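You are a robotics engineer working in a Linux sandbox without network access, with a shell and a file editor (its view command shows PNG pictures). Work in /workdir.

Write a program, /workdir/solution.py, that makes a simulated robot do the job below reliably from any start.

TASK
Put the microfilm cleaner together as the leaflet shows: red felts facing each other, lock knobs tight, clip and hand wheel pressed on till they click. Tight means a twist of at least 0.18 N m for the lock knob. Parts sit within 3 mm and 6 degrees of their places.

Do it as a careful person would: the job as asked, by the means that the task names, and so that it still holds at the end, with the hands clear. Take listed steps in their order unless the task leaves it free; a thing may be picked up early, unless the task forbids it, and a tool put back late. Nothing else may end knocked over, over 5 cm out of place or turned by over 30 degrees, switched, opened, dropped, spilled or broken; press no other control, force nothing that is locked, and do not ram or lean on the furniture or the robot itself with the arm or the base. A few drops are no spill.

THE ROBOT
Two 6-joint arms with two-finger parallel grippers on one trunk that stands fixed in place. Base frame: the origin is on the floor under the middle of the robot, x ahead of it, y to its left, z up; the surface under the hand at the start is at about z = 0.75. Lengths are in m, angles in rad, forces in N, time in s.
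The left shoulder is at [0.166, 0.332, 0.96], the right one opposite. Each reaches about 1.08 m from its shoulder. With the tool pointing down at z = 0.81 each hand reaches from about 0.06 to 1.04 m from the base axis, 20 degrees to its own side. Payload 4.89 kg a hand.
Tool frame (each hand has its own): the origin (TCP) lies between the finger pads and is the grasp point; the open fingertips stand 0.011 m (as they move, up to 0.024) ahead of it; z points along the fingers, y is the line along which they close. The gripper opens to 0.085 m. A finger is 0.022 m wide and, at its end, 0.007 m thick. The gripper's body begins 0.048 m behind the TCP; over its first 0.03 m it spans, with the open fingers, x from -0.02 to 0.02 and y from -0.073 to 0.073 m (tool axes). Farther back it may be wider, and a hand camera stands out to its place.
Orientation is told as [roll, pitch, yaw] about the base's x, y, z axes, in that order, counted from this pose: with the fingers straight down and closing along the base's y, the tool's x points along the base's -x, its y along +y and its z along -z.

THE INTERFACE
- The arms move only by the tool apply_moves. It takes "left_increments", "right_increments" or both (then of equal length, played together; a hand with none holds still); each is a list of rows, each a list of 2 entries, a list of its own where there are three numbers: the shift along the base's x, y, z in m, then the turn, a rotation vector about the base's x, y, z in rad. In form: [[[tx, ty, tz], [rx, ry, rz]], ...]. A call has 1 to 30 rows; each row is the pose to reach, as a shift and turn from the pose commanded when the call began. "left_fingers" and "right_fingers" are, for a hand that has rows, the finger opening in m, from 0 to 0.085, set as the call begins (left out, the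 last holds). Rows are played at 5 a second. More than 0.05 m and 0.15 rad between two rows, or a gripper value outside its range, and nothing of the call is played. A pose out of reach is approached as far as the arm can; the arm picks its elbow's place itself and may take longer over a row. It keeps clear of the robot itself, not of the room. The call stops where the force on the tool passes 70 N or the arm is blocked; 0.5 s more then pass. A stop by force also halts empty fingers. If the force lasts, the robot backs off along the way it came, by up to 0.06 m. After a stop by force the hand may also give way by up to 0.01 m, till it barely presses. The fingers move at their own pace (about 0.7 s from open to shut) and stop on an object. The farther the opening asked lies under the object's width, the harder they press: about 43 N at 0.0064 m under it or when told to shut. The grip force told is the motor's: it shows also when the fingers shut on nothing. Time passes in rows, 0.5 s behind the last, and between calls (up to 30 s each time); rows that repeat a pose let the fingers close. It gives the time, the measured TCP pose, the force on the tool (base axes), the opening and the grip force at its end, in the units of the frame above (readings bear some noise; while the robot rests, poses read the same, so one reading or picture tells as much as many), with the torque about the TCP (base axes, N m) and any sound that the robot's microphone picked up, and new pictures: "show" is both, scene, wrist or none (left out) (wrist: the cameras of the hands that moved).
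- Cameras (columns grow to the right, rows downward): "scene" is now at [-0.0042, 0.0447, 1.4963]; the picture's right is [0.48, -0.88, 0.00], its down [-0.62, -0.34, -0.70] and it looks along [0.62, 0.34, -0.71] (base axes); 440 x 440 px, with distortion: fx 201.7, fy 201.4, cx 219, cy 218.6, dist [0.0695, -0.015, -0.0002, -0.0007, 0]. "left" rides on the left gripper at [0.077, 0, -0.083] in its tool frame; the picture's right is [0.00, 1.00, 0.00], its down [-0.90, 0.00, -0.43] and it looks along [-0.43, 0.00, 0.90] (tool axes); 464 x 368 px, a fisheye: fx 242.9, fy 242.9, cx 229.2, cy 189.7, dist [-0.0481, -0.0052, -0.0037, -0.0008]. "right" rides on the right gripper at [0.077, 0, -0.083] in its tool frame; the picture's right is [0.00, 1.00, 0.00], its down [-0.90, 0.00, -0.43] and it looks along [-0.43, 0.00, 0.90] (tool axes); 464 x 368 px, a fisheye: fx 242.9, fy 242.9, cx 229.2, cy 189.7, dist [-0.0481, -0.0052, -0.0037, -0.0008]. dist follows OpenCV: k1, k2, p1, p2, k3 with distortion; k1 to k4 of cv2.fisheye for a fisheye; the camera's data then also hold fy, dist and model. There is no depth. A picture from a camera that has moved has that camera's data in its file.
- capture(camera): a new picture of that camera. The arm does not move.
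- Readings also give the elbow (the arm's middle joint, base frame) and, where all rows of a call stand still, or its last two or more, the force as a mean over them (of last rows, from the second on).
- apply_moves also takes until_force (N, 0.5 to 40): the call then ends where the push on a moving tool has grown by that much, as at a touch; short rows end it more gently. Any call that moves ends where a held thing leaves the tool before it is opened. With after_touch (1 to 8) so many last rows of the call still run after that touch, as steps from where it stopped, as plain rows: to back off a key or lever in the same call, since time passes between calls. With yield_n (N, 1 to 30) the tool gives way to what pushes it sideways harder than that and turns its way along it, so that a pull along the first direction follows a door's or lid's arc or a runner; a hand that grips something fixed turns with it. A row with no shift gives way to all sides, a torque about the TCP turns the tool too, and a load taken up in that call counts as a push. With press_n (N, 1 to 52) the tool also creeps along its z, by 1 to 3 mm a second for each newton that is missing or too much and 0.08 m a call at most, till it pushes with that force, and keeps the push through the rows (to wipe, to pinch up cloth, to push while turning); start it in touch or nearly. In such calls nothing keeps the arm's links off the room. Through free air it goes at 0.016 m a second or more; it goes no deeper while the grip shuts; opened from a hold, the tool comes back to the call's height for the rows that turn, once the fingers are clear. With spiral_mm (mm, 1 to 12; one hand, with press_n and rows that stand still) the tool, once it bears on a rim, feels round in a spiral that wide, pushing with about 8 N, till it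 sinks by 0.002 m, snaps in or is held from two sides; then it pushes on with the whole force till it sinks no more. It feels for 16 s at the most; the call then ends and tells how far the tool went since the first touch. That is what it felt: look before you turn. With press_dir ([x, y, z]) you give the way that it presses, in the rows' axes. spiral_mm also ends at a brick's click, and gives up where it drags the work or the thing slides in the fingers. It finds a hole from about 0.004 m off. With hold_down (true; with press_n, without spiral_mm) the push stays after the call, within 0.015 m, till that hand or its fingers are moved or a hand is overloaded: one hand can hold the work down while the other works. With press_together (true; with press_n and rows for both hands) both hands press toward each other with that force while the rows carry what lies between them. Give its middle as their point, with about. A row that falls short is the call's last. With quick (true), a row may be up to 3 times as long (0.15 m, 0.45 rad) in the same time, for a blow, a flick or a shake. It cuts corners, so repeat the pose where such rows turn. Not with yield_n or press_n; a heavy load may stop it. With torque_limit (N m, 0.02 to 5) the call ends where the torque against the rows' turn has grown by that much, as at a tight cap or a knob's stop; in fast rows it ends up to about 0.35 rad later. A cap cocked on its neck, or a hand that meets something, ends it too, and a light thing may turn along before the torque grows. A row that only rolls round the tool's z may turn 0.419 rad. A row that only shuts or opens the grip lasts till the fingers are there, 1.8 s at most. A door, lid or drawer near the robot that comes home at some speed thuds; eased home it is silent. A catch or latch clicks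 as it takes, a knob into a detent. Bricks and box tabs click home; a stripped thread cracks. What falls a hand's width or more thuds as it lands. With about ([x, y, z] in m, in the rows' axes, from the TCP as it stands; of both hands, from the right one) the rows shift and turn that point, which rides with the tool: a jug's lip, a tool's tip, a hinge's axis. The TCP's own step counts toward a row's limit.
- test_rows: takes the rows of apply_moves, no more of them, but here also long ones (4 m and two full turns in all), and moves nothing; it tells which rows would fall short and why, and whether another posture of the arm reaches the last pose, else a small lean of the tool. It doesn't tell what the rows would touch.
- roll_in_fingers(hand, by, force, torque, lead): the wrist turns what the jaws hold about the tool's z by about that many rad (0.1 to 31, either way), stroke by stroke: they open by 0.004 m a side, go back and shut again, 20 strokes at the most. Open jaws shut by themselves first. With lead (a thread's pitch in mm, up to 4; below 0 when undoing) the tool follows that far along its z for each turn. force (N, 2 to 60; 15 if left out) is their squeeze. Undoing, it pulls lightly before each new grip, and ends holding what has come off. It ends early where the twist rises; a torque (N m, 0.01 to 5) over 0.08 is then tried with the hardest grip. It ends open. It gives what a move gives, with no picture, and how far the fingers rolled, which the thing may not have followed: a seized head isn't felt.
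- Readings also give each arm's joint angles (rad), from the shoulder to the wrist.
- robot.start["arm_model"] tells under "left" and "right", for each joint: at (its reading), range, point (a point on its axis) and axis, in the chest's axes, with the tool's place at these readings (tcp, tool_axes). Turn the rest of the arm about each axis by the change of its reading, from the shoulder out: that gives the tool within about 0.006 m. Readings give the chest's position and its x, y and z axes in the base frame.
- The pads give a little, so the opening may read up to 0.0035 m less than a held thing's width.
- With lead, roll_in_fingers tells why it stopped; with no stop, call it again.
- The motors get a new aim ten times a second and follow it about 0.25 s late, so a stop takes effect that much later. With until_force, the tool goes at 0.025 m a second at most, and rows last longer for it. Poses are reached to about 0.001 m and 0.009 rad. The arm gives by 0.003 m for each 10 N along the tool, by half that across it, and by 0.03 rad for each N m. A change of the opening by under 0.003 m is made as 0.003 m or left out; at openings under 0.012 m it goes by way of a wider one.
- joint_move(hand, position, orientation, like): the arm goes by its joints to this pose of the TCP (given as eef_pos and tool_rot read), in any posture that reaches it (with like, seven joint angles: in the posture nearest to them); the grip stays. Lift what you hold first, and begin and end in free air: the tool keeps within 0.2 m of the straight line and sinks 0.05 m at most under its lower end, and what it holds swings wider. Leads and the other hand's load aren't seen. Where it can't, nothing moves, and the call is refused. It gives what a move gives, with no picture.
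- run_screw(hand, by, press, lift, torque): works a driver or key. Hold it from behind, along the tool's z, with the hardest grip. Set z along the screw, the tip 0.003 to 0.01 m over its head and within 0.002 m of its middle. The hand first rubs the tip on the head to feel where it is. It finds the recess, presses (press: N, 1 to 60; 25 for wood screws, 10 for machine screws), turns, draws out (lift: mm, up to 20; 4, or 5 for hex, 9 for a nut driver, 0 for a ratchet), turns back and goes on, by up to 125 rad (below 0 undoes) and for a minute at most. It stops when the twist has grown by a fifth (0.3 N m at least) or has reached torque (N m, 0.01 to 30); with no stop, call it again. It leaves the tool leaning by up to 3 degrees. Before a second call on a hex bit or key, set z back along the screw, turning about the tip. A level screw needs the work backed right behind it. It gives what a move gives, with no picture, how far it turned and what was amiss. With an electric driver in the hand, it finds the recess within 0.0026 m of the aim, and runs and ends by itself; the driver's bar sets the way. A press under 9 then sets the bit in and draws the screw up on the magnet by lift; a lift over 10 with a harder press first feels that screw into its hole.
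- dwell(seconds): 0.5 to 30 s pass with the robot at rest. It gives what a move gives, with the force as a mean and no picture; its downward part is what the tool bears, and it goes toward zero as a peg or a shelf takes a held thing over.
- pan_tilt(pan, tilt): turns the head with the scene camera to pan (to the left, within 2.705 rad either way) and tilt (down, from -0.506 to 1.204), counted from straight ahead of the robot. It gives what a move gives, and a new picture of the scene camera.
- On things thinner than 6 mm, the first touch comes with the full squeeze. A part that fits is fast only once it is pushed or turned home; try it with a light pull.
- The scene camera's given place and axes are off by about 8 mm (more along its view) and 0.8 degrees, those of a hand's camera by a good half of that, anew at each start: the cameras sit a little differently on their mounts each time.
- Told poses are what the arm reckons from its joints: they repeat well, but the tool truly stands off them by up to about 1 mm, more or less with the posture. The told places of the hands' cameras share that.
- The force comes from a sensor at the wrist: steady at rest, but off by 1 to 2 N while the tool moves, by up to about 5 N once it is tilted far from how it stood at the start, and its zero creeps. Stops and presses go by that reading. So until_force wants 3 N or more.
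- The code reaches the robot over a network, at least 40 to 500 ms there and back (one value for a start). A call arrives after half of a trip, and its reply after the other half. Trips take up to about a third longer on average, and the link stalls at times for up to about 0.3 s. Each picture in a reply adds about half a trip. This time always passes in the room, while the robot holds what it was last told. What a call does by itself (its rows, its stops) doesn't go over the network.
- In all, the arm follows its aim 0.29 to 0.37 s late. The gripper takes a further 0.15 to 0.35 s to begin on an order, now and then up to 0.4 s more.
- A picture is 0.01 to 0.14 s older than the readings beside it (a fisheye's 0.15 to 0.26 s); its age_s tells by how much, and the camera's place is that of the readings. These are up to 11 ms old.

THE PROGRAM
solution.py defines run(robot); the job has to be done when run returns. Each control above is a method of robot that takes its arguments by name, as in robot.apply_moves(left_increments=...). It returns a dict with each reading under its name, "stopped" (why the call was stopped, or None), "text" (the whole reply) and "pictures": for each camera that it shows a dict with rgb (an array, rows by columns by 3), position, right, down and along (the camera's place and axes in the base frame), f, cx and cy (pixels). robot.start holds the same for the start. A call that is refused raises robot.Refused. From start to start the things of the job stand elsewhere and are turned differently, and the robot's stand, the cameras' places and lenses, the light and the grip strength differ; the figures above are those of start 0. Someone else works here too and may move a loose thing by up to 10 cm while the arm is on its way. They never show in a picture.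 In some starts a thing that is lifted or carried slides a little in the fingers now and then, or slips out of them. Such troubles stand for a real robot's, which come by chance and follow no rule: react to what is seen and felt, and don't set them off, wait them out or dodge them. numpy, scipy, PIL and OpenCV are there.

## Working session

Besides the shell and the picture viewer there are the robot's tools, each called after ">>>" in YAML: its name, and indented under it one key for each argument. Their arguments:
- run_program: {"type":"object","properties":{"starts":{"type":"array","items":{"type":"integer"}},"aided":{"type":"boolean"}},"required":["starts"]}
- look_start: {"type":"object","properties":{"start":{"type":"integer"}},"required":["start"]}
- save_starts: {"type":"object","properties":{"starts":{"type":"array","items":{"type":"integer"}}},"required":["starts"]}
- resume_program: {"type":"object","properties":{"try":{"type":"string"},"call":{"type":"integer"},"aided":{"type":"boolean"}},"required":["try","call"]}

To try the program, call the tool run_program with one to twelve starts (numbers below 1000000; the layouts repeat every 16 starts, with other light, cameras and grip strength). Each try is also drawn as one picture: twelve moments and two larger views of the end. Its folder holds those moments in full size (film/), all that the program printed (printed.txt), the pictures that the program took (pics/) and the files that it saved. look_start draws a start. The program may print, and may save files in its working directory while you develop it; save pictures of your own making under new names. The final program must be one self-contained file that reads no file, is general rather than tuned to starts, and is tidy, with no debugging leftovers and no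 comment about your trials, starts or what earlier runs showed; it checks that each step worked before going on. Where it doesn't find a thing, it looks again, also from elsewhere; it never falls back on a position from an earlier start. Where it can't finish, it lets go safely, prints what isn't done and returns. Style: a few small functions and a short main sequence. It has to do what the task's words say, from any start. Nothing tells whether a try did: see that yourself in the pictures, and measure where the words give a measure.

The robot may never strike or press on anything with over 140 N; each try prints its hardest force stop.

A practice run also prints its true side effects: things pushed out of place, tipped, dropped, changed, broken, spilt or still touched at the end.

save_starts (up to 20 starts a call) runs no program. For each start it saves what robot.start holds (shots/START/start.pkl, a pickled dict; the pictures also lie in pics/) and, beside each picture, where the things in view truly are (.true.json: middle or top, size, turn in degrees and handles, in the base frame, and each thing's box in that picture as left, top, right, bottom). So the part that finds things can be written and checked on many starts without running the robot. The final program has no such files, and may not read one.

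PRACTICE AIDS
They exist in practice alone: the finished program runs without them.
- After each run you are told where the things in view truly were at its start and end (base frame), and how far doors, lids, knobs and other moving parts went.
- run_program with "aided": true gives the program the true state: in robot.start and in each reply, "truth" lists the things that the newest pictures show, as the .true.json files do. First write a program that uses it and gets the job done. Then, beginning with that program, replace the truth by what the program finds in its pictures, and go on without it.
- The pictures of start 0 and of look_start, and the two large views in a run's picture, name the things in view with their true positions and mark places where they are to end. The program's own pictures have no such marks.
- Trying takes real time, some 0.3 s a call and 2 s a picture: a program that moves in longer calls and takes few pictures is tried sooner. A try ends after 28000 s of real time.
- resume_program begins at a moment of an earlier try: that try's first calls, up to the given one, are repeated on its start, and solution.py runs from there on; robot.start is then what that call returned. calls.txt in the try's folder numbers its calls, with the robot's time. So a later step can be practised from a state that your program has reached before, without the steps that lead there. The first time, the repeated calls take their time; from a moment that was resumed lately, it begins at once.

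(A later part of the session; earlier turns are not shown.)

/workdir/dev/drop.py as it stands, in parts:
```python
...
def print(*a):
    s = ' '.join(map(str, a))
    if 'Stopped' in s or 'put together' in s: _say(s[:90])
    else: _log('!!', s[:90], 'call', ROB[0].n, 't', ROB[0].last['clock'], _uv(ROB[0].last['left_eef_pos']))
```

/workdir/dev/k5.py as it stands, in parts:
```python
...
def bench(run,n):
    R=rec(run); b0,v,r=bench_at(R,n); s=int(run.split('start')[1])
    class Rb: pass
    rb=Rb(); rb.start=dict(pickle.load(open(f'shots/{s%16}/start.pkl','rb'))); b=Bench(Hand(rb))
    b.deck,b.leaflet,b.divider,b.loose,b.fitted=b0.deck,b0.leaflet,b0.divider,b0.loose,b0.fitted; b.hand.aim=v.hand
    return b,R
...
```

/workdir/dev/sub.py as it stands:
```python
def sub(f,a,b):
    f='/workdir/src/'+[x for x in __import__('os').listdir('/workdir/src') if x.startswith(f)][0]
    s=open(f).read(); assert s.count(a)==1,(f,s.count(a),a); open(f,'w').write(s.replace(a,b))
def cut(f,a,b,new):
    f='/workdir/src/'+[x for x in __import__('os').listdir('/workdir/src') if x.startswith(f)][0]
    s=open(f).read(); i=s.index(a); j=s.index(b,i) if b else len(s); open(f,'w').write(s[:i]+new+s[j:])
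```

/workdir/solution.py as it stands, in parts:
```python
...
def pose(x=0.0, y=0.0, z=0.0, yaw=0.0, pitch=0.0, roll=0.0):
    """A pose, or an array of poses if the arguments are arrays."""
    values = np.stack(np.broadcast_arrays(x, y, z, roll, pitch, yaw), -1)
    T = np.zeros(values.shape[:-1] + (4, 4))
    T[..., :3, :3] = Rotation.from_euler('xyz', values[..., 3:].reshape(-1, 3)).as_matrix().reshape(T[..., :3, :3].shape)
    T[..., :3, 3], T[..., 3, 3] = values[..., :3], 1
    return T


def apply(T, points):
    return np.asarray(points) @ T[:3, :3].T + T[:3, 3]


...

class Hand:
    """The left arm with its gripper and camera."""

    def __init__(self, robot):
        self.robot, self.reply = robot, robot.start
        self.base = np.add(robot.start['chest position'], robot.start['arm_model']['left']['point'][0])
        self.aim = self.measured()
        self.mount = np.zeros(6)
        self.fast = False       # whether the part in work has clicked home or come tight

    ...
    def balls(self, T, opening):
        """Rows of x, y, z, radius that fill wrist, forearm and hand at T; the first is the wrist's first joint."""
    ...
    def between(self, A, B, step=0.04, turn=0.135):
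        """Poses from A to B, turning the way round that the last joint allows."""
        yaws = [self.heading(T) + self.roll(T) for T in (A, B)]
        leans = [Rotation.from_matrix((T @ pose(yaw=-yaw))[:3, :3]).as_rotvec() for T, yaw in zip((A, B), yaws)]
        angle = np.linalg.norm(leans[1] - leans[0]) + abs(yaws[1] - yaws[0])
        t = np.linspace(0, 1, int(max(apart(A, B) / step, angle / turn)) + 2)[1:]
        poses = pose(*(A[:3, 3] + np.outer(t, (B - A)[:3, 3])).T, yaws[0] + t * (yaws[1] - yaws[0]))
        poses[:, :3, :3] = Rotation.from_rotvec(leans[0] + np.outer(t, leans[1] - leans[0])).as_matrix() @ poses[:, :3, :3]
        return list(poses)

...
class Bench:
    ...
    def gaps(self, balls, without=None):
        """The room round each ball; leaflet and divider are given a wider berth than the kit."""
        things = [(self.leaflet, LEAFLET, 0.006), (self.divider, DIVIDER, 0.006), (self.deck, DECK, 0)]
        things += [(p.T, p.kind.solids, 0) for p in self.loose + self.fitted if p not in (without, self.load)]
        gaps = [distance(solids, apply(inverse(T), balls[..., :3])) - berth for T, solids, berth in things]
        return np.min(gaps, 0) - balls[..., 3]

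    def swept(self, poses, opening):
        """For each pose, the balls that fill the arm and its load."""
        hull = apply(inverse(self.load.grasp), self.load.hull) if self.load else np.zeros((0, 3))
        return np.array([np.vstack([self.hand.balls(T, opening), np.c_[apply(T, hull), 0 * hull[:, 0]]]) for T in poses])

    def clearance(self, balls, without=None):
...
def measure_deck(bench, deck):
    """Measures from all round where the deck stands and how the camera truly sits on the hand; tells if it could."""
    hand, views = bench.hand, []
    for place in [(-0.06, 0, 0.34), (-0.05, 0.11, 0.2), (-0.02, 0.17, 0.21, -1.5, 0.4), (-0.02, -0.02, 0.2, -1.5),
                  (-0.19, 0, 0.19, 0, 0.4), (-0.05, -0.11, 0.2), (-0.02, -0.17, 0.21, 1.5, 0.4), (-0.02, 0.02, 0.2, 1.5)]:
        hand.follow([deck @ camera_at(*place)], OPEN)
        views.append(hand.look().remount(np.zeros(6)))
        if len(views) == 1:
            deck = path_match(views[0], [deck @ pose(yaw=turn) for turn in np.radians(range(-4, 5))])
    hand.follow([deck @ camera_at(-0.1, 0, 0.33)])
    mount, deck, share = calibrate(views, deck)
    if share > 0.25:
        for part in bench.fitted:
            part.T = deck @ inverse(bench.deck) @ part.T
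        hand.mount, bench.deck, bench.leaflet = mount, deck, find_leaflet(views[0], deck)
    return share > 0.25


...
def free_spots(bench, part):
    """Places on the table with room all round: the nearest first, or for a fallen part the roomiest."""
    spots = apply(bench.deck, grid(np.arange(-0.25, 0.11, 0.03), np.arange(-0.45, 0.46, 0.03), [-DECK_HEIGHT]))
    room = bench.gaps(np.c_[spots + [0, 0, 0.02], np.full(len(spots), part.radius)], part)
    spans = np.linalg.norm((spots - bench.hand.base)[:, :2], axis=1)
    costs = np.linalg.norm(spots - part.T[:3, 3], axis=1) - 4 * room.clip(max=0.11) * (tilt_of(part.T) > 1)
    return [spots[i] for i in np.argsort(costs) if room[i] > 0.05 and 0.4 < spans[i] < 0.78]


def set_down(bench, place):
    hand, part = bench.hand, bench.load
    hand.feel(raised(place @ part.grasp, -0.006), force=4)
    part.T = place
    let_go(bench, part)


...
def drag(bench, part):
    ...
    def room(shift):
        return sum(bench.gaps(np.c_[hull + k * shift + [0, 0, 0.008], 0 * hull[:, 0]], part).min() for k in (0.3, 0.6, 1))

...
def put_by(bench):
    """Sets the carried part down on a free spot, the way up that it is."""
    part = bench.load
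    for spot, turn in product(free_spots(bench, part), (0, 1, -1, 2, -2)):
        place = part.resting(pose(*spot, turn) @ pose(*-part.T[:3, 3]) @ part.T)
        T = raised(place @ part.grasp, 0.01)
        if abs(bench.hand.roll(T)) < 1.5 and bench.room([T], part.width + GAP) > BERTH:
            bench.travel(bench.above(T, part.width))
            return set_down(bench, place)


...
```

```bash
cd /workdir/dev && python3 - <<'EOF'
from sub import *
sub('a_', """    T[..., :3, :3] = Rotation.from_euler('xyz', values[..., 3:].reshape(-1, 3)).as_matrix().reshape(T[..., :3, :3].shape)
    T[..., :3, 3], T[..., 3, 3] = values[..., :3], 1
""", """    axes = Rotation.from_euler('xyz', values[..., 3:].reshape(-1, 3)).as_matrix()
    T[..., :3, :3], T[..., :3, 3], T[..., 3, 3] = axes.reshape(T[..., :3, :3].shape), values[..., :3], 1
""")
sub('b_', """        poses[:, :3, :3] = Rotation.from_rotvec(leans[0] + np.outer(t, leans[1] - leans[0])).as_matrix() @ poses[:, :3, :3]
""", """        leaning = Rotation.from_rotvec(leans[0] + np.outer(t, leans[1] - leans[0])).as_matrix()
        poses[:, :3, :3] = leaning @ poses[:, :3, :3]
""")
sub('b_', """        return np.array([np.vstack([self.hand.balls(T, opening), np.c_[apply(T, hull), 0 * hull[:, 0]]]) for T in poses])
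""", """        return np.array([np.vstack([self.hand.balls(T, opening), as_balls(apply(T, hull))]) for T in poses])
""")
sub('b_', """class Hand:
""", """def as_balls(points, radius=0.0):
    return np.c_[points, np.full(len(points), radius)]


class Hand:
""")
sub('h_', "room = bench.gaps(np.c_[spots + [0, 0, 0.02], np.full(len(spots), part.radius)], part)", "room = bench.gaps(as_balls(spots + [0, 0, 0.02], part.radius), part)")
sub('h_', "bench.gaps(np.c_[hull + k * shift + [0, 0, 0.008], 0 * hull[:, 0]], part)", "bench.gaps(as_balls(hull + k * shift + [0, 0, 0.008]), part)")
sub('g_', """    for place in [(-0.06, 0, 0.34), (-0.05, 0.11, 0.2), (-0.02, 0.17, 0.21, -1.5, 0.4), (-0.02, -0.02, 0.2, -1.5),
                  (-0.19, 0, 0.19, 0, 0.4), (-0.05, -0.11, 0.2), (-0.02, -0.17, 0.21, 1.5, 0.4), (-0.02, 0.02, 0.2, 1.5)]:
""", """    for place in [(-0.06, 0, 0.34),
                  (-0.05, 0.11, 0.2), (-0.02, 0.17, 0.21, -1.5, 0.4), (-0.02, -0.02, 0.2, -1.5),
                  (-0.19, 0, 0.19, 0, 0.4),
                  (-0.05, -0.11, 0.2), (-0.02, -0.17, 0.21, 1.5, 0.4), (-0.02, 0.02, 0.2, 1.5)]:
""")
EOF
cd /workdir; cat src/*.py > solution.py; awk 'length>120' solution.py | wc -l
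python3 - <<'EOF'
import ast, collections
src=open('/workdir/solution.py').read()
t=ast.parse(src)
uses=collections.Counter()
for n in ast.walk(t):
    if isinstance(n,ast.Name) and isinstance(n.ctx,ast.Load): uses[n.id]+=1
    if isinstance(n,ast.Attribute) and isinstance(n.ctx,ast.Load): uses[n.attr]+=1
for n in ast.walk(t):
    if isinstance(n,(ast.FunctionDef,ast.ClassDef)) and not uses[n.name]: print('unused def',n.name)
    if isinstance(n,(ast.Import,ast.ImportFrom)):
        for a in n.names:
            if not uses[a.asname or a.name]: print('unused import',a.name)
    if isinstance(n,ast.Attribute) and isinstance(n.ctx,ast.Store) and not uses[n.attr]: print('unused attr',n.attr)
for n in t.body:
    if isinstance(n,ast.Assign):
        for x in ast.walk(n.targets[0]):
            if isinstance(x,ast.Name) and not uses[x.id]: print('unused const',x.id)
for f in ast.walk(t):
    if isinstance(f,ast.FunctionDef):
        loads={n.id for n in ast.walk(f) if isinstance(n,ast.Name) and isinstance(n.ctx,ast.Load)}
        st={n.id for n in ast.walk(f) if isinstance(n,ast.Name) and isinstance(n.ctx,ast.Store)}|{a.arg for a in f.args.args}
        u=st-loads-{'_','self'}
        if u: print(f.name,u)
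EOF
python3 dev/fake.py lay 0 3 | tail
```

```text
0
unused def run
unused def __init__
unused def __init__
unused def __init__
unused def __init__
sightings {'vote'}
insert {'hand'}
0 F:plat0.3 F:knob0.3 F:whee0.1 | hi 106 t 382 cpu 10
1  | hi 106 t 315 cpu 6
2 F:roll0.3 | hi 98 t 332 cpu 7
```

```bash
cd /workdir/dev && python3 - <<'EOF'
from sub import *
sub('i_', """    hand, part = bench.hand, bench.load
    nudges =""", """    part = bench.load
    nudges =""")
EOF
cd /workdir; cat src/*.py > solution.py; python3 -c "import ast;ast.parse(open('solution.py').read())"; md5sum solution.py
```

```text
2b9a09c77a7bd95e2bdebb849238b243  solution.py
```

>>> run_program:
  starts: [200,201,202,203,204,205,206,207,208,209,210,211]

```text
start 200: the program ran to its end; ended at 813 s after 454 calls; force stops 0; side effects: none; picture: runs/026_start200/film.png
truly, at the start (base frame, m): film platter middle [0.691, 0.583, 0.769], turned -85.0 degrees; film platter middle [0.748, 0.034, 0.769], turned -80.0 degrees; film roll middle [0.509, 0.032, 0.767], turned -1.0 degrees; empty core middle [0.899, 0.793, 0.767], turned -111.0 degrees; guide roller middle [0.922, 0.607, 0.77], turned -100.0 degrees; dust roller middle [0.555, 0.761, 0.769], turned 6.0 degrees; felt pad block middle [0.509, 0.229, 0.77], turned -79.0 degrees; felt pad block middle [0.658, 0.091, 0.77], turned 127.0 degrees; lock knob middle [0.686, 0.791, 0.759], turned 94.0 degrees; lock knob middle [0.857, 0.074, 0.759], turned 152.0 degrees; pad clip middle [0.766, 0.73, 0.756], turned -175.0 degrees; hand wheel middle [0.852, -0.099, 0.77], turned 127.0 degrees; cleaner deck middle [0.66, 0.35, 0.79], turned -90.0 degrees
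truly, at the end (base frame, m): film platter middle [0.693, 0.435, 0.802], turned -90.0 degrees; film platter middle [0.693, 0.265, 0.802], turned -90.0 degrees; film roll middle [0.692, 0.435, 0.803], turned 26.0 degrees; empty core middle [0.693, 0.265, 0.803], turned -172.0 degrees; guide roller middle [0.606, 0.28, 0.803], turned -83.0 degrees; dust roller middle [0.606, 0.46, 0.802], turned -8.0 degrees; felt pad block middle [0.616, 0.355, 0.8], turned 90.0 degrees; felt pad block middle [0.595, 0.355, 0.8], turned -90.0 degrees; lock knob middle [0.693, 0.435, 0.831], turned 177.0 degrees; lock knob middle [0.693, 0.265, 0.831], turned 150.0 degrees; pad clip middle [0.606, 0.355, 0.827], turned -90.0 degrees; hand wheel middle [0.606, 0.224, 0.803], turned -90.0 degrees; cleaner deck middle [0.66, 0.35, 0.79], turned -90.0 degrees; leaflet middle [0.879, 0.35, 0.883], turned -90.0 degrees
truly, parts that move: lamp three post turns from -25 (shut) to 25 (open) degrees: 0 at the start, 0 to 0 on the way, 0 at the end; lamp three shade turns from -50 (shut) to 50 (open) degrees: 0 at the start, 0 to 0 on the way, 0 at the end
dust roller: the part is no longer where it was seen
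The cleaner is put together.

start 201: the program ran to its end; ended at 721 s after 354 calls; force stops 0; side effects: none; picture: runs/026_start201/film.png
truly, at the start (base frame, m): film platter middle [0.502, 0.652, 0.769], turned -119.0 degrees; film platter middle [0.784, -0.058, 0.769], turned -155.0 degrees; film roll middle [0.487, 0.151, 0.767], turned -82.0 degrees; empty core middle [0.451, 0.85, 0.767], turned 83.0 degrees; guide roller middle [0.695, 0.649, 0.77], turned -53.0 degrees; dust roller middle [0.647, 0.794, 0.769], turned 161.0 degrees; felt pad block middle [0.625, 0.072, 0.77], turned 152.0 degrees; felt pad block middle [0.73, 0.055, 0.77], turned 82.0 degrees; lock knob middle [0.526, 0.778, 0.759], turned -15.0 degrees; lock knob middle [0.677, 0.17, 0.759], turned 95.0 degrees; pad clip middle [0.749, 0.857, 0.756], turned -87.0 degrees; hand wheel middle [0.492, 0.069, 0.77], turned -98.0 degrees; cleaner deck middle [0.61, 0.4, 0.79], turned -90.0 degrees
truly, at the end (base frame, m): film platter middle [0.643, 0.485, 0.802], turned 180.0 degrees; film platter middle [0.643, 0.315, 0.802], turned -90.0 degrees; film roll middle [0.642, 0.485, 0.803], turned -43.0 degrees; empty core middle [0.643, 0.315, 0.803], turned 11.0 degrees; guide roller middle [0.556, 0.33, 0.803], turned -13.0 degrees; dust roller middle [0.555, 0.51, 0.802], turned 145.0 degrees; felt pad block middle [0.567, 0.405, 0.8], turned 90.0 degrees; felt pad block middle [0.546, 0.405, 0.8], turned -90.0 degrees; lock knob middle [0.643, 0.485, 0.831], turned 49.0 degrees; lock knob middle [0.643, 0.315, 0.831], turned -148.0 degrees; pad clip middle [0.556, 0.405, 0.827], turned -90.0 degrees; hand wheel middle [0.556, 0.274, 0.803], turned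 -90.0 degrees; cleaner deck middle [0.61, 0.4, 0.79], turned -90.0 degrees; leaflet middle [0.822, 0.379, 0.883], turned -92.0 degrees
truly, parts that move: lamp three post turns from -25 (shut) to 25 (open) degrees: 0 at the start, 0 to 0 on the way, 0 at the end
The cleaner is put together.

start 202: the program ran to its end; ended at 673 s after 333 calls; force stops 0; side effects: none; picture: runs/026_start202/film.png
truly, at the start (base frame, m): film platter middle [0.699, 0.678, 0.769], turned -90.0 degrees; film platter middle [0.665, 0.075, 0.769], turned -102.0 degrees; film roll middle [0.544, -0.069, 0.767], turned 133.0 degrees; empty core middle [0.544, 0.795, 0.767], turned 69.0 degrees; guide roller middle [0.661, 0.801, 0.77], turned 178.0 degrees; dust roller middle [0.428, 0.656, 0.769], turned 175.0 degrees; felt pad block middle [0.621, -0.016, 0.77], turned 104.0 degrees; felt pad block middle [0.76, 0.105, 0.77], turned -148.0 degrees; lock knob middle [0.792, 0.745, 0.759], turned 52.0 degrees; lock knob middle [0.83, 0.064, 0.759], turned -73.0 degrees; pad clip middle [0.575, 0.921, 0.756], turned 13.0 degrees; hand wheel middle [0.42, 0.261, 0.77], turned 45.0 degrees; cleaner deck middle [0.61, 0.4, 0.79], turned -90.0 degrees; leaflet middle [0.829, 0.4, 0.883], turned -90.0 degrees
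truly, at the end (base frame, m): film platter middle [0.643, 0.485, 0.802], turned -87.0 degrees; film platter middle [0.643, 0.315, 0.802], turned -90.0 degrees; film roll middle [0.642, 0.485, 0.803], turned -175.0 degrees; empty core middle [0.642, 0.315, 0.803], turned 8.0 degrees; guide roller middle [0.556, 0.33, 0.803], turned -161.0 degrees; dust roller middle [0.556, 0.51, 0.802], turned 141.0 degrees; felt pad block middle [0.545, 0.405, 0.8], turned -90.0 degrees; felt pad block middle [0.566, 0.405, 0.8], turned 90.0 degrees; lock knob middle [0.643, 0.485, 0.831], turned 141.0 degrees; lock knob middle [0.643, 0.315, 0.831], turned 40.0 degrees; pad clip middle [0.556, 0.405, 0.827], turned 90.0 degrees; hand wheel middle [0.556, 0.274, 0.803], turned -89.0 degrees; cleaner deck middle [0.61, 0.4, 0.79], turned -90.0 degrees; leaflet middle [0.829, 0.4, 0.883], turned -90.0 degrees
truly, parts that move: lamp three post turns from -25 (shut) to 25 (open) degrees: 0 at the start, 0 to 0 on the way, 0 at the end; lamp three shade turns from -50 (shut) to 50 (open) degrees: 0 at the start, 0 to 0 on the way, 0 at the end
The cleaner is put together.

start 203: the program ran to its end; ended at 864 s after 393 calls; force stops 0; side effects: none; picture: runs/026_start203/film.png
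truly, at the start (base frame, m): film platter middle [0.695, 0.672, 0.769], turned -110.0 degrees; film platter middle [0.629, 0.084, 0.769], turned -74.0 degrees; film roll middle [0.486, 0.044, 0.767], turned -14.0 degrees; empty core middle [0.462, 0.68, 0.767], turned -106.0 degrees; guide roller middle [0.564, 0.629, 0.77], turned 10.0 degrees; dust roller middle [0.602, 0.875, 0.769], turned -102.0 degrees; felt pad block middle [0.497, 0.198, 0.77], turned -130.0 degrees; felt pad block middle [0.826, 0.048, 0.77], turned -43.0 degrees; lock knob middle [0.871, 0.718, 0.759], turned -157.0 degrees; lock knob middle [0.747, -0.017, 0.759], turned -65.0 degrees; pad clip middle [0.678, 0.846, 0.756], turned 94.0 degrees; hand wheel middle [0.753, 0.059, 0.77], turned 109.0 degrees; cleaner deck middle [0.61, 0.4, 0.79], turned -90.0 degrees; leaflet middle [0.829, 0.4, 0.883], turned -90.0 degrees
truly, at the end (base frame, m): film platter middle [0.643, 0.485, 0.802], turned -90.0 degrees; film platter middle [0.643, 0.315, 0.802], turned -90.0 degrees; film roll middle [0.643, 0.485, 0.803], turned 43.0 degrees; empty core middle [0.643, 0.315, 0.803], turned -140.0 degrees; guide roller middle [0.556, 0.33, 0.803], turned 29.0 degrees; dust roller middle [0.555, 0.51, 0.802], turned -115.0 degrees; felt pad block middle [0.566, 0.405, 0.8], turned -90.0 degrees; felt pad block middle [0.545, 0.405, 0.8], turned -90.0 degrees; lock knob middle [0.643, 0.485, 0.831], turned -50.0 degrees; lock knob middle [0.643, 0.315, 0.831], turned 49.0 degrees; pad clip middle [0.556, 0.405, 0.827], turned 90.0 degrees; hand wheel middle [0.556, 0.274, 0.803], turned -89.0 degrees; cleaner deck middle [0.61, 0.4, 0.79], turned -90.0 degrees; leaflet middle [0.829, 0.4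, 0.883], turned -90.0 degrees
truly, parts that move: lamp three post turns from -25 (shut) to 25 (open) degrees: 0 at the start, 0 to 0 on the way, 0 at the end; lamp three shade turns from -50 (shut) to 50 (open) degrees: 0 at the start, 0 to 0 on the way, 0 at the end
take-up lock knob: the part is no longer where it was seen
far felt: the arm was stopped in row 7 (left hand): the held thing left the tool; the commanded pose is now the measured one
guide roller: the part slipped out of the fingers
The cleaner is put together.

start 204: the program ran to its end; ended at 740 s after 397 calls; force stops 0; side effects: none; picture: runs/026_start204/film.png
truly, at the start (base frame, m): film platter middle [0.688, 0.688, 0.769], turned -3.0 degrees; film platter middle [0.495, 0.13, 0.769], turned 108.0 degrees; film roll middle [0.757, 0.016, 0.767], turned 131.0 degrees; empty core middle [0.533, 0.743, 0.767], turned 12.0 degrees; guide roller middle [0.888, 0.706, 0.77], turned -28.0 degrees; dust roller middle [0.449, 0.577, 0.769], turned -150.0 degrees; felt pad block middle [0.637, -0.017, 0.77], turned -65.0 degrees; felt pad block middle [0.632, 0.095, 0.77], turned 12.0 degrees; lock knob middle [0.57, 0.857, 0.759], turned -20.0 degrees; lock knob middle [0.704, -0.077, 0.759], turned -158.0 degrees; pad clip middle [0.764, 0.888, 0.756], turned 130.0 degrees; hand wheel middle [0.789, 0.107, 0.77], turned 94.0 degrees; cleaner deck middle [0.61, 0.4, 0.79], turned -90.0 degrees
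truly, at the end (base frame, m): film platter middle [0.642, 0.486, 0.802], turned 0.0 degrees; film platter middle [0.643, 0.316, 0.802], turned 84.0 degrees; film roll middle [0.641, 0.486, 0.803], turned -173.0 degrees; empty core middle [0.642, 0.315, 0.803], turned -42.0 degrees; guide roller middle [0.556, 0.33, 0.803], turned 14.0 degrees; dust roller middle [0.555, 0.51, 0.802], turned -176.0 degrees; felt pad block middle [0.545, 0.406, 0.8], turned -90.0 degrees; felt pad block middle [0.566, 0.405, 0.8], turned 90.0 degrees; lock knob middle [0.642, 0.486, 0.831], turned 54.0 degrees; lock knob middle [0.643, 0.316, 0.831], turned -50.0 degrees; pad clip middle [0.555, 0.405, 0.827], turned 90.0 degrees; hand wheel middle [0.556, 0.274, 0.803], turned -89.0 degrees; cleaner deck middle [0.609, 0.4, 0.79], turned -90.0 degrees; leaflet middle [0.829, 0.4, 0.883], turned -90.0 degrees
truly, parts that move: lamp three post turns from -25 (shut) to 25 (open) degrees: 0 at the start, 0 to 0 on the way, 0 at the end; lamp three shade turns from -50 (shut) to 50 (open) degrees: 0 at the start, 0 to 0 on the way, 0 at the end
hand wheel: the arm was stopped in row 7 (left hand): the held thing left the tool; the commanded pose is now the measured one
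The cleaner is put together.

start 205: the program ran to its end; ended at 887 s after 415 calls; force stops 0; side effects: none; picture: runs/026_start205/film.png
truly, at the start (base frame, m): film platter middle [0.724, 0.624, 0.769], turned -102.0 degrees; film platter middle [0.724, 0.09, 0.769], turned -78.0 degrees; film roll middle [0.489, 0.044, 0.767], turned -26.0 degrees; empty core middle [0.838, 0.629, 0.767], turned -73.0 degrees; guide roller middle [0.621, 0.736, 0.77], turned 39.0 degrees; dust roller middle [0.742, 0.727, 0.769], turned -42.0 degrees; felt pad block middle [0.856, 0.045, 0.77], turned -73.0 degrees; felt pad block middle [0.51, 0.133, 0.77], turned -163.0 degrees; lock knob middle [0.782, 0.808, 0.759], turned 8.0 degrees; lock knob middle [0.564, -0.028, 0.759], turned -23.0 degrees; pad clip middle [0.529, 0.655, 0.756], turned 157.0 degrees; hand wheel middle [0.821, -0.084, 0.77], turned 70.0 degrees; cleaner deck middle [0.66, 0.35, 0.79], turned -90.0 degrees
truly, at the end (base frame, m): film platter middle [0.693, 0.435, 0.802], turned -86.0 degrees; film platter middle [0.693, 0.265, 0.802], turned -92.0 degrees; film roll middle [0.692, 0.435, 0.803], turned 2.0 degrees; empty core middle [0.694, 0.265, 0.803], turned -45.0 degrees; guide roller middle [0.606, 0.28, 0.803], turned -54.0 degrees; dust roller middle [0.606, 0.46, 0.802], turned -44.0 degrees; felt pad block middle [0.595, 0.355, 0.8], turned -90.0 degrees; felt pad block middle [0.617, 0.355, 0.8], turned 91.0 degrees; lock knob middle [0.693, 0.435, 0.831], turned 97.0 degrees; lock knob middle [0.693, 0.265, 0.831], turned 114.0 degrees; pad clip middle [0.606, 0.355, 0.827], turned -90.0 degrees; hand wheel middle [0.606, 0.224, 0.803], turned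 -90.0 degrees; cleaner deck middle [0.66, 0.35, 0.79], turned -90.0 degrees; leaflet middle [0.879, 0.35, 0.883], turned -90.0 degrees
truly, parts that move: lamp three post turns from -25 (shut) to 25 (open) degrees: 0 at the start, 0 to 0 on the way, 0 at the end; lamp three shade turns from -50 (shut) to 50 (open) degrees: 0 at the start, 0 to 0 on the way, 0 at the end
empty core: the arm was stopped in row 5 (left hand): the held thing left the tool; the commanded pose is now the measured one
hand wheel: the arm was stopped in row 10 (left hand): the held thing left the tool; the commanded pose is now the measured one
hand wheel: the part slipped out of the fingers
hand wheel: the arm was stopped in row 19 (left hand): the held thing left the tool; the commanded pose is now the measured one
The cleaner is put together.

start 206: the program ran to its end; ended at 797 s after 379 calls; force stops 0; side effects: none; picture: runs/026_start206/film.png
truly, at the start (base frame, m): film platter middle [0.854, 0.747, 0.769], turned -163.0 degrees; film platter middle [0.783, 0.056, 0.769], turned -78.0 degrees; film roll middle [0.78, -0.148, 0.767], turned 39.0 degrees; empty core middle [0.525, 0.76, 0.767], turned -21.0 degrees; guide roller middle [0.501, 0.669, 0.77], turned -121.0 degrees; dust roller middle [0.764, 0.637, 0.769], turned 136.0 degrees; felt pad block middle [0.621, 0.144, 0.77], turned -116.0 degrees; felt pad block middle [0.825, -0.037, 0.77], turned -77.0 degrees; lock knob middle [0.616, 0.611, 0.759], turned -74.0 degrees; lock knob middle [0.567, 0.069, 0.759], turned 125.0 degrees; pad clip middle [0.624, 0.841, 0.756], turned -94.0 degrees; hand wheel middle [0.685, -0.105, 0.77], turned -117.0 degrees; cleaner deck middle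 [0.66, 0.35, 0.79], turned -90.0 degrees
truly, at the end (base frame, m): film platter middle [0.692, 0.435, 0.802], turned -180.0 degrees; film platter middle [0.692, 0.265, 0.802], turned -90.0 degrees; film roll middle [0.692, 0.435, 0.803], turned 57.0 degrees; empty core middle [0.692, 0.265, 0.803], turned -80.0 degrees; guide roller middle [0.606, 0.28, 0.803], turned 148.0 degrees; dust roller middle [0.606, 0.46, 0.802], turned 132.0 degrees; felt pad block middle [0.616, 0.355, 0.8], turned 90.0 degrees; felt pad block middle [0.596, 0.355, 0.8], turned -90.0 degrees; lock knob middle [0.693, 0.435, 0.831], turned 13.0 degrees; lock knob middle [0.693, 0.265, 0.831], turned -110.0 degrees; pad clip middle [0.606, 0.355, 0.827], turned -90.0 degrees; hand wheel middle [0.606, 0.224, 0.803], turned -91.0 degrees; cleaner deck middle [0.66, 0.35, 0.79], turned -90.0 degrees; leaflet middle [0.879, 0.35, 0.883], turned -90.0 degrees
truly, parts that move: lamp three post turns from -25 (shut) to 25 (open) degrees: 0 at the start, 0 to 0 on the way, 0 at the end; lamp three shade turns from -50 (shut) to 50 (open) degrees: 0 at the start, 0 to 0 on the way, 0 at the end
The cleaner is put together.

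start 207: the program ran to its end; ended at 662 s after 377 calls; force stops 0; side effects: none; picture: runs/026_start207/film.png
truly, at the start (base frame, m): film platter middle [0.717, 0.697, 0.769], turned -108.0 degrees; film platter middle [0.824, 0.028, 0.769], turned -25.0 degrees; film roll middle [0.635, -0.093, 0.767], turned -139.0 degrees; empty core middle [0.552, 0.749, 0.767], turned -111.0 degrees; guide roller middle [0.698, 0.802, 0.77], turned -115.0 degrees; dust roller middle [0.451, 0.687, 0.769], turned 179.0 degrees; felt pad block middle [0.659, 0.078, 0.77], turned 54.0 degrees; felt pad block middle [0.589, 0.04, 0.77], turned 130.0 degrees; lock knob middle [0.434, 0.511, 0.759], turned -125.0 degrees; lock knob middle [0.474, 0.159, 0.759], turned -133.0 degrees; pad clip middle [0.8, 0.902, 0.756], turned -172.0 degrees; hand wheel middle [0.395, 0.253, 0.77], turned 19.0 degrees; cleaner deck middle [0.61, 0.4, 0.79], turned -90.0 degrees
truly, at the end (base frame, m): film platter middle [0.643, 0.485, 0.802], turned -90.0 degrees; film platter middle [0.643, 0.315, 0.802], turned -1.0 degrees; film roll middle [0.643, 0.484, 0.803], turned -76.0 degrees; empty core middle [0.643, 0.314, 0.803], turned -145.0 degrees; guide roller middle [0.556, 0.33, 0.803], turned -91.0 degrees; dust roller middle [0.556, 0.51, 0.802], turned 138.0 degrees; felt pad block middle [0.567, 0.405, 0.8], turned 90.0 degrees; felt pad block middle [0.546, 0.404, 0.8], turned -90.0 degrees; lock knob middle [0.643, 0.485, 0.831], turned -39.0 degrees; lock knob middle [0.643, 0.315, 0.831], turned -19.0 degrees; pad clip middle [0.556, 0.405, 0.827], turned -90.0 degrees; hand wheel middle [0.556, 0.274, 0.803], turned -89.0 degrees; cleaner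 deck middle [0.61, 0.4, 0.79], turned -90.0 degrees; leaflet middle [0.819, 0.394, 0.883], turned -89.0 degrees
truly, parts that move: lamp three post turns from -25 (shut) to 25 (open) degrees: 0 at the start, 0 to 0 on the way, 0 at the end
feed platter: the part is no longer where it was seen
The cleaner is put together.

start 208: the program ran to its end; ended at 692 s after 376 calls; force stops 0; side effects: none; picture: runs/026_start208/film.png
truly, at the start (base frame, m): film platter middle [0.908, 0.858, 0.769], turned 105.0 degrees; film platter middle [0.75, 0.143, 0.769], turned -54.0 degrees; film roll middle [0.491, 0.044, 0.767], turned 169.0 degrees; empty core middle [0.66, 0.8, 0.767], turned -84.0 degrees; guide roller middle [0.633, 0.858, 0.77], turned -70.0 degrees; dust roller middle [0.574, 0.742, 0.769], turned -138.0 degrees; felt pad block middle [0.661, 0.04, 0.77], turned 31.0 degrees; felt pad block middle [0.573, 0.225, 0.77], turned 165.0 degrees; lock knob middle [0.919, 0.723, 0.759], turned -88.0 degrees; lock knob middle [0.432, 0.191, 0.759], turned -23.0 degrees; pad clip middle [0.749, 0.744, 0.756], turned -78.0 degrees; hand wheel middle [0.926, 0.13, 0.77], turned -61.0 degrees; cleaner deck middle [0.66, 0.45, 0.79], turned -90.0 degrees
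truly, at the end (base frame, m): film platter middle [0.693, 0.535, 0.802], turned 90.0 degrees; film platter middle [0.693, 0.365, 0.802], turned 0.0 degrees; film roll middle [0.692, 0.535, 0.803], turned -129.0 degrees; empty core middle [0.694, 0.365, 0.803], turned -141.0 degrees; guide roller middle [0.606, 0.38, 0.803], turned -49.0 degrees; dust roller middle [0.606, 0.56, 0.802], turned -146.0 degrees; felt pad block middle [0.595, 0.455, 0.8], turned -90.0 degrees; felt pad block middle [0.617, 0.455, 0.8], turned 90.0 degrees; lock knob middle [0.693, 0.535, 0.831], turned 78.0 degrees; lock knob middle [0.693, 0.365, 0.831], turned 100.0 degrees; pad clip middle [0.606, 0.455, 0.827], turned -90.0 degrees; hand wheel middle [0.606, 0.324, 0.803], turned -90.0 degrees; cleaner deck middle [0.66, 0.45, 0.79], turned -90.0 degrees; leaflet middle [0.879, 0.45, 0.883], turned -90.0 degrees
truly, parts that move: lamp three post turns from -25 (shut) to 25 (open) degrees: 0 at the start, 0 to 0 on the way, 0 at the end; lamp three shade turns from -50 (shut) to 50 (open) degrees: 0 at the start, 0 to 0 on the way, 0 at the end
The cleaner is put together.

start 209: the program ran to its end; ended at 663 s after 363 calls; force stops 0; side effects: none; picture: runs/026_start209/film.png
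truly, at the start (base frame, m): film platter middle [0.413, 0.614, 0.769], turned 2.0 degrees; film platter middle [0.612, -0.071, 0.769], turned -86.0 degrees; film roll middle [0.766, -0.063, 0.767], turned -51.0 degrees; empty core middle [0.644, 0.568, 0.767], turned 101.0 degrees; guide roller middle [0.853, 0.641, 0.77], turned -143.0 degrees; dust roller middle [0.763, 0.755, 0.769], turned 7.0 degrees; felt pad block middle [0.435, 0.097, 0.77], turned -23.0 degrees; felt pad block middle [0.718, 0.028, 0.77], turned -7.0 degrees; lock knob middle [0.63, 0.693, 0.759], turned -117.0 degrees; lock knob middle [0.578, -0.181, 0.759], turned -143.0 degrees; pad clip middle [0.751, 0.606, 0.756], turned 41.0 degrees; hand wheel middle [0.637, 0.084, 0.77], turned -160.0 degrees; cleaner deck middle [0.61, 0.3, 0.79], turned -90.0 degrees; leaflet middle [0.816, 0.294, 0.883], turned -89.0 degrees
truly, at the end (base frame, m): film platter middle [0.643, 0.385, 0.802], turned 0.0 degrees; film platter middle [0.642, 0.216, 0.802], turned -90.0 degrees; film roll middle [0.643, 0.385, 0.803], turned -11.0 degrees; empty core middle [0.642, 0.216, 0.803], turned 64.0 degrees; guide roller middle [0.556, 0.23, 0.803], turned 145.0 degrees; dust roller middle [0.556, 0.411, 0.802], turned -36.0 degrees; felt pad block middle [0.567, 0.306, 0.8], turned 91.0 degrees; felt pad block middle [0.545, 0.305, 0.8], turned -90.0 degrees; lock knob middle [0.643, 0.385, 0.831], turned -33.0 degrees; lock knob middle [0.643, 0.215, 0.831], turned -57.0 degrees; pad clip middle [0.556, 0.305, 0.827], turned 90.0 degrees; hand wheel middle [0.556, 0.174, 0.803], turned -88.0 degrees; cleaner deck middle [0.61, 0.3, 0.79], turned -90.0 degrees; leaflet middle [0.816, 0.294,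 0.883], turned -89.0 degrees
truly, parts that move: lamp three post turns from -25 (shut) to 25 (open) degrees: 0 at the start, 0 to 0 on the way, 0 at the end; lamp three shade turns from -50 (shut) to 50 (open) degrees: 0 at the start, 0 to 0 on the way, 0 at the end
feed lock knob: the part is no longer where it was seen
The cleaner is put together.

start 210: the program ran to its end; ended at 727 s after 389 calls; force stops 0; side effects: none; picture: runs/026_start210/film.png
truly, at the start (base frame, m): film platter middle [0.635, 0.695, 0.769], turned -97.0 degrees; film platter middle [0.788, -0.007, 0.769], turned 1.0 degrees; film roll middle [0.666, -0.015, 0.767], turned 18.0 degrees; empty core middle [0.478, 0.822, 0.767], turned -37.0 degrees; guide roller middle [0.661, 0.828, 0.77], turned -112.0 degrees; dust roller middle [0.893, 0.731, 0.769], turned 58.0 degrees; felt pad block middle [0.509, -0.004, 0.77], turned -22.0 degrees; felt pad block middle [0.656, 0.168, 0.77], turned 173.0 degrees; lock knob middle [0.465, 0.603, 0.759], turned 72.0 degrees; lock knob middle [0.588, 0.179, 0.759], turned 143.0 degrees; pad clip middle [0.52, 0.715, 0.756], turned -46.0 degrees; hand wheel middle [0.659, 0.076, 0.77], turned -157.0 degrees; cleaner deck middle [0.61, 0.4, 0.79], turned -90.0 degrees; leaflet middle [0.829, 0.4, 0.883], turned -90.0 degrees
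truly, at the end (base frame, m): film platter middle [0.642, 0.485, 0.802], turned -90.0 degrees; film platter middle [0.643, 0.315, 0.802], turned -3.0 degrees; film roll middle [0.642, 0.485, 0.803], turned 65.0 degrees; empty core middle [0.643, 0.315, 0.803], turned -107.0 degrees; guide roller middle [0.556, 0.33, 0.803], turned -115.0 degrees; dust roller middle [0.555, 0.51, 0.802], turned 83.0 degrees; felt pad block middle [0.546, 0.405, 0.8], turned -90.0 degrees; felt pad block middle [0.566, 0.405, 0.8], turned 90.0 degrees; lock knob middle [0.643, 0.485, 0.831], turned 156.0 degrees; lock knob middle [0.643, 0.315, 0.831], turned -109.0 degrees; pad clip middle [0.556, 0.405, 0.827], turned -90.0 degrees; hand wheel middle [0.556, 0.274, 0.803], turned -90.0 degrees; cleaner deck middle [0.61, 0.4, 0.79], turned -90.0 degrees; leaflet middle [0.829, 0.4, 0.883], turned -90.0 degrees
truly, parts that move: lamp three post turns from -25 (shut) to 25 (open) degrees: 0 at the start, 0 to 0 on the way, 0 at the end; lamp three shade turns from -50 (shut) to 50 (open) degrees: 0 at the start, 0 to 0 on the way, 0 at the end
guide roller: the arm was stopped in row 14 (left hand): the held thing left the tool; the commanded pose is now the measured one
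The cleaner is put together.

start 211: the program ran to its end; ended at 840 s after 451 calls; force stops 0; side effects: none; picture: runs/026_start211/film.png
truly, at the start (base frame, m): film platter middle [0.677, 0.724, 0.769], turned -120.0 degrees; film platter middle [0.683, 0.098, 0.769], turned -63.0 degrees; film roll middle [0.447, 0.3, 0.767], turned 128.0 degrees; empty core middle [0.433, 0.54, 0.767], turned -177.0 degrees; guide roller middle [0.47, 0.786, 0.77], turned -153.0 degrees; dust roller middle [0.663, 0.86, 0.769], turned -171.0 degrees; felt pad block middle [0.886, 0.131, 0.77], turned 104.0 degrees; felt pad block middle [0.685, -0.048, 0.77], turned -4.0 degrees; lock knob middle [0.875, 0.665, 0.759], turned -164.0 degrees; lock knob middle [0.825, -0.011, 0.759], turned -142.0 degrees; pad clip middle [0.76, 0.906, 0.756], turned -139.0 degrees; hand wheel middle [0.571, 0.021, 0.77], turned -10.0 degrees; cleaner deck middle [0.61, 0.4, 0.79], turned -90.0 degrees
truly, at the end (base frame, m): film platter middle [0.643, 0.485, 0.802], turned -179.0 degrees; film platter middle [0.643, 0.315, 0.802], turned 3.0 degrees; film roll middle [0.642, 0.485, 0.803], turned 144.0 degrees; empty core middle [0.643, 0.315, 0.803], turned 148.0 degrees; guide roller middle [0.556, 0.33, 0.803], turned -141.0 degrees; dust roller middle [0.556, 0.51, 0.802], turned 180.0 degrees; felt pad block middle [0.566, 0.405, 0.8], turned -90.0 degrees; felt pad block middle [0.545, 0.405, 0.8], turned -90.0 degrees; lock knob middle [0.643, 0.485, 0.831], turned -10.0 degrees; lock knob middle [0.643, 0.315, 0.831], turned -9.0 degrees; pad clip middle [0.556, 0.405, 0.827], turned -90.0 degrees; hand wheel middle [0.556, 0.274, 0.803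], turned -90.0 degrees; cleaner deck middle [0.61, 0.4, 0.79], turned -90.0 degrees; leaflet middle [0.829, 0.4, 0.883], turned -90.0 degrees
truly, parts that move: lamp three post turns from -25 (shut) to 25 (open) degrees: 0 at the start, 0 to 0 on the way, 0 at the end; lamp three shade turns from -50 (shut) to 50 (open) degrees: 0 at the start, 0 to 0 on the way, 0 at the end
far felt: the arm was stopped in row 15 (left hand): the held thing left the tool; the commanded pose is now the measured one
near felt: the part has shifted in the fingers
The cleaner is put together.
```

View /workdir/runs/026_start203/film.png

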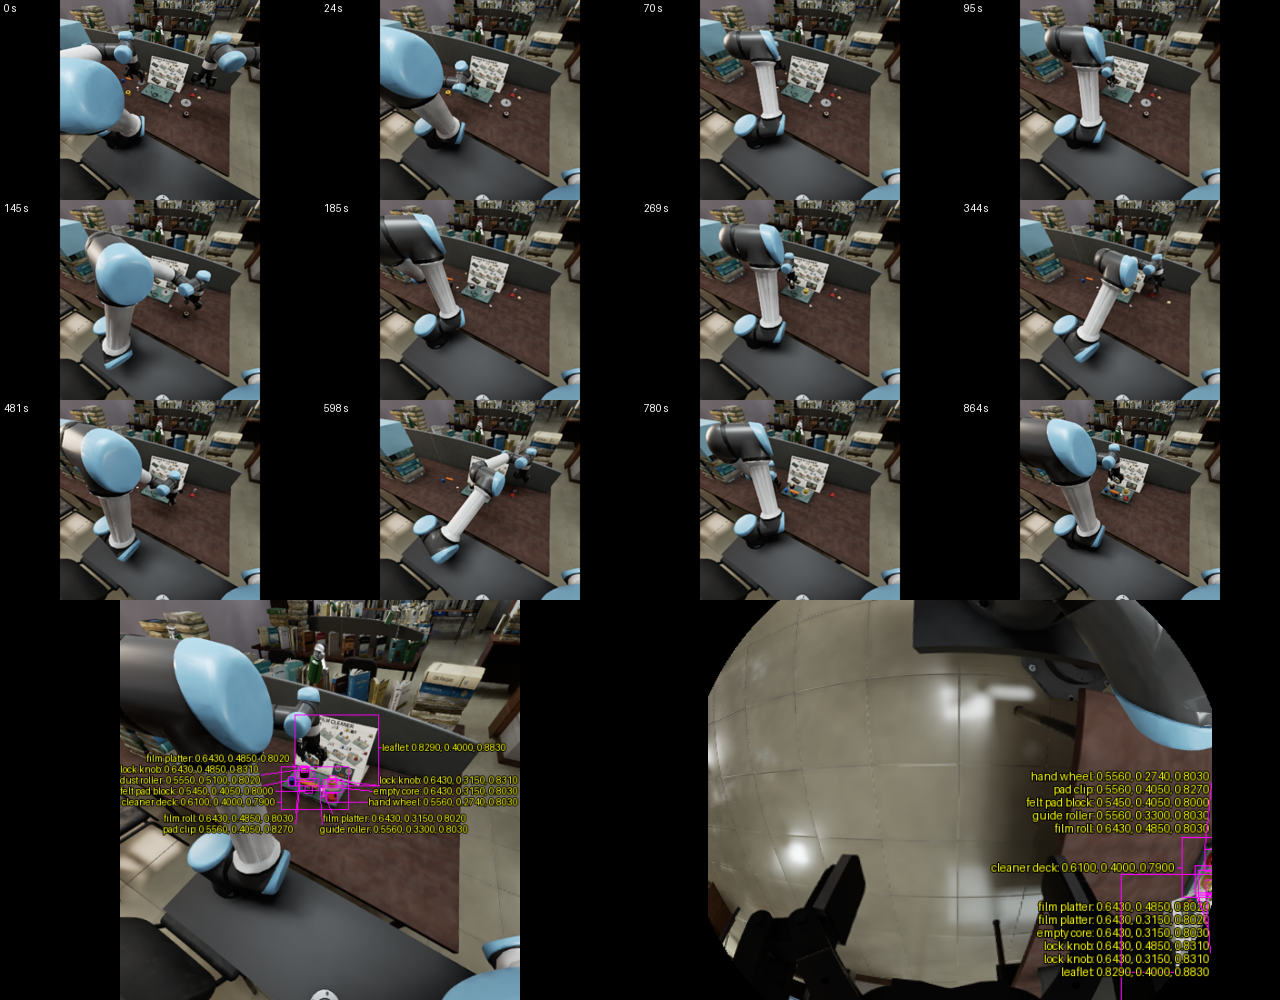

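```bash
cd /workdir; ls runs/026_start203 runs/026_start203/film; ls runs/026_start203/pics | wc -l; sed -n 1,5p runs/026_start203/calls.txt
```

```text
runs/026_start203:
calls.txt
film
film.png
pics
printed.txt
solution.py

runs/026_start203/film:
00_0s.png
01_24s.png
02_70s.png
03_95s.png
04_145s.png
05_185s.png
06_269s.png
07_344s.png
08_481s.png
09_598s.png
10_780s.png
11_864s.png
204
1 3.8 s apply_moves
2 5.0 s apply_moves
3 5.3 s capture
4 7.9 s apply_moves
5 8.3 s capture
```

```bash
cd /workdir; ls runs/026_start203/pics | tr '\n' ' ' | cut -c1-2500; cat dev/z1.py dev/v5.py; cat dev/dr.py
```

```text
000_left.json 000_left.png 000_right.json 000_right.png 000_scene.json 000_scene.png 004_left.json 004_left.png 006_left.json 006_left.png 009_left.json 009_left.png 011_left.json 011_left.png 014_left.json 014_left.png 016_left.json 016_left.png 019_left.json 019_left.png 021_left.json 021_left.png 024_left.json 024_left.png 026_left.json 026_left.png 030_left.json 030_left.png 033_left.json 033_left.png 035_left.json 035_left.png 038_left.json 038_left.png 040_left.json 040_left.png 043_left.json 043_left.png 045_left.json 045_left.png 048_left.json 048_left.png 050_left.json 050_left.png 054_left.json 054_left.png 060_left.json 060_left.png 068_left.json 068_left.png 070_left.json 070_left.png 073_left.json 073_left.png 076_left.json 076_left.png 082_left.json 082_left.png 091_left.json 091_left.png 094_left.json 094_left.png 096_left.json 096_left.png 100_left.json 100_left.png 105_left.json 105_left.png 112_left.json 112_left.png 114_left.json 114_left.png 116_left.json 116_left.png 120_left.json 120_left.png 125_left.json 125_left.png 131_left.json 131_left.png 134_left.json 134_left.png 136_left.json 136_left.png 140_left.json 140_left.png 145_left.json 145_left.png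 182_left.json 182_left.png 185_left.json 185_left.png 187_left.json 187_left.png 190_left.json 190_left.png 192_left.json 192_left.png 195_left.json 195_left.png 197_left.json 197_left.png 200_left.json 200_left.png 205_left.json 205_left.png 252_left.json 252_left.png 254_left.json 254_left.png 256_left.json 256_left.png 259_left.json 259_left.png 268_left.json 268_left.png 270_left.json 270_left.png 272_left.json 272_left.png 275_left.json 275_left.png 279_left.json 279_left.png 288_left.json 288_left.png 290_left.json 290_left.png 292_left.json 292_left.png 294_left.json 294_left.png 298_left.json 298_left.png 302_left.json 302_left.png 310_left.json 310_left.png 313_left.json 313_left.png 315_left.json 315_left.png 318_left.json 318_left.png 322_left.json 322_left.png 331_left.json 331_left.png 333_left.json 333_left.png 335_left.json 335_left.png 337_left.json 337_left.png 339_left.json 339_left.png 341_left.json 341_left.png 345_left.json 345_left.png 349_left.json 349_left.png 362_left.json 362_left.png 365_left.json 365_left.png 367_left.json 367_left.png 370_left.json 370_left.png 374_left.json 374_left.png 380_left.json 380_left.png 382_left.json 382_left.png 385_left.json 385_left.png 388_left.json 388_left.png 395_left.json 395_left.png 397_left.json 397_left.png 399_left.jso
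from d import *
ims=[]; name=sys.argv[1]; H=int(os.environ.get('H',40)); f=360/2/H
for a in sys.argv[2:]:
    run,idx=a.split(':'); R=rec(run)
    for i in idx.split(','):
        b,v,r=bench_at(R,int(i)); t=min([t for t in r['truth'] if name in t['name']],key=lambda t:np.linalg.norm((t['centre']-v.hand[:3,3])[:2]))
        c=v.project(np.array(t['centre'])); M=np.array([[f,0,f*(H-c[0])],[0,f,f*(H-c[1])]])
        im=cv2.warpAffine(u8(v.rgb*float(os.environ.get('G',1))),M,(360,360),flags=cv2.INTER_CUBIC); cv2.putText(im,f"{run[-3:]} #{i} tilt {t['tilt']} yaw {t['yaw']}",(5,15),0,0.5,(255,255,0),1); ims.append(im)
n=5
while len(ims)%n: ims.append(ims[0]*0)
cv2.imwrite('/tmp/a.png',np.vstack([np.hstack(ims[i:i+n]) for i in range(0,len(ims),n)])[...,::-1])
from d import *
ims=[]
for a in sys.argv[1:]:
    run,idx=a.split(':'); R=rec(run)
    for i in idx.split(','):
        b,v,r=bench_at(R,int(i)); im=u8(v.rgb).copy(); cv2.putText(im,f"{run[-2:]} #{i} {r['tag']} c{r['call']}",(5,15),0,0.5,(255,255,0),1); ims.append(im)
n=int(os.environ.get('N',4))
while len(ims)%n: ims.append(ims[0]*0)
cv2.imwrite('/tmp/a.png',np.vstack([np.hstack(ims[i:i+n]) for i in range(0,len(ims),n)])[...,::-1])
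"""outcome of every drop"""
from d import *
import re
for run in sum((runs(p) for p in sys.argv[1:]),[]):
    L=open(f'runs/{run}/log.txt').read().split('\n')
    for i,l in enumerate(L):
        if l.startswith('!!') and ('drop' in l or 'left the tool' in l or 'slipped' in l):
            w=l[3:].split(':')[0]; rest=[]
            for m in L[i+1:]:
                if re.match(r'[a-z\- ]+ t \d',m):
                    if m.startswith(w): rest.append(m)
                    elif not m.startswith('far felt'): break
                elif m.startswith('!!'): rest.append(m)
            f=[m for m in rest if 'views' in m][:1]
            print(run[-3:],w[:16].ljust(16),l[l.rindex('['):],'->',re.sub(r' \| true \[.*?\]| views.| loose.*| dyaw.*','',f[0].split('->')[1]) if f else None,'looks',sum('->' in m for m in rest),'none',sum('None' in m for m in rest),{m.split(':')[1][:34] for m in rest if m.startswith('!!') and ':' in m} or '')
```

```bash
cd /workdir; cat > dev/pp.py <<'EOF'
import sys, cv2, numpy as np, os
ims=[]
for a in sys.argv[1:]:
    run,idx=a.split(':')
    for i in idx.split(','):
        im=cv2.imread(f'/workdir/runs/{run}/pics/{int(i):03d}_left.png'); cv2.putText(im,f'{run[-3:]} {i}',(5,15),0,0.5,(0,255,255),1); ims.append(im)
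n=int(os.environ.get('N',4))
while len(ims)%n: ims.append(ims[0]*0)
cv2.imwrite('/tmp/a.png',np.vstack([np.hstack(ims[i:i+n]) for i in range(0,len(ims),n)]))
EOF
python3 dev/pp.py 026_start203:254,256,259,268,270,272,275,279,288,290,292,294,298,302,310,331
```

```text
(no output)
```

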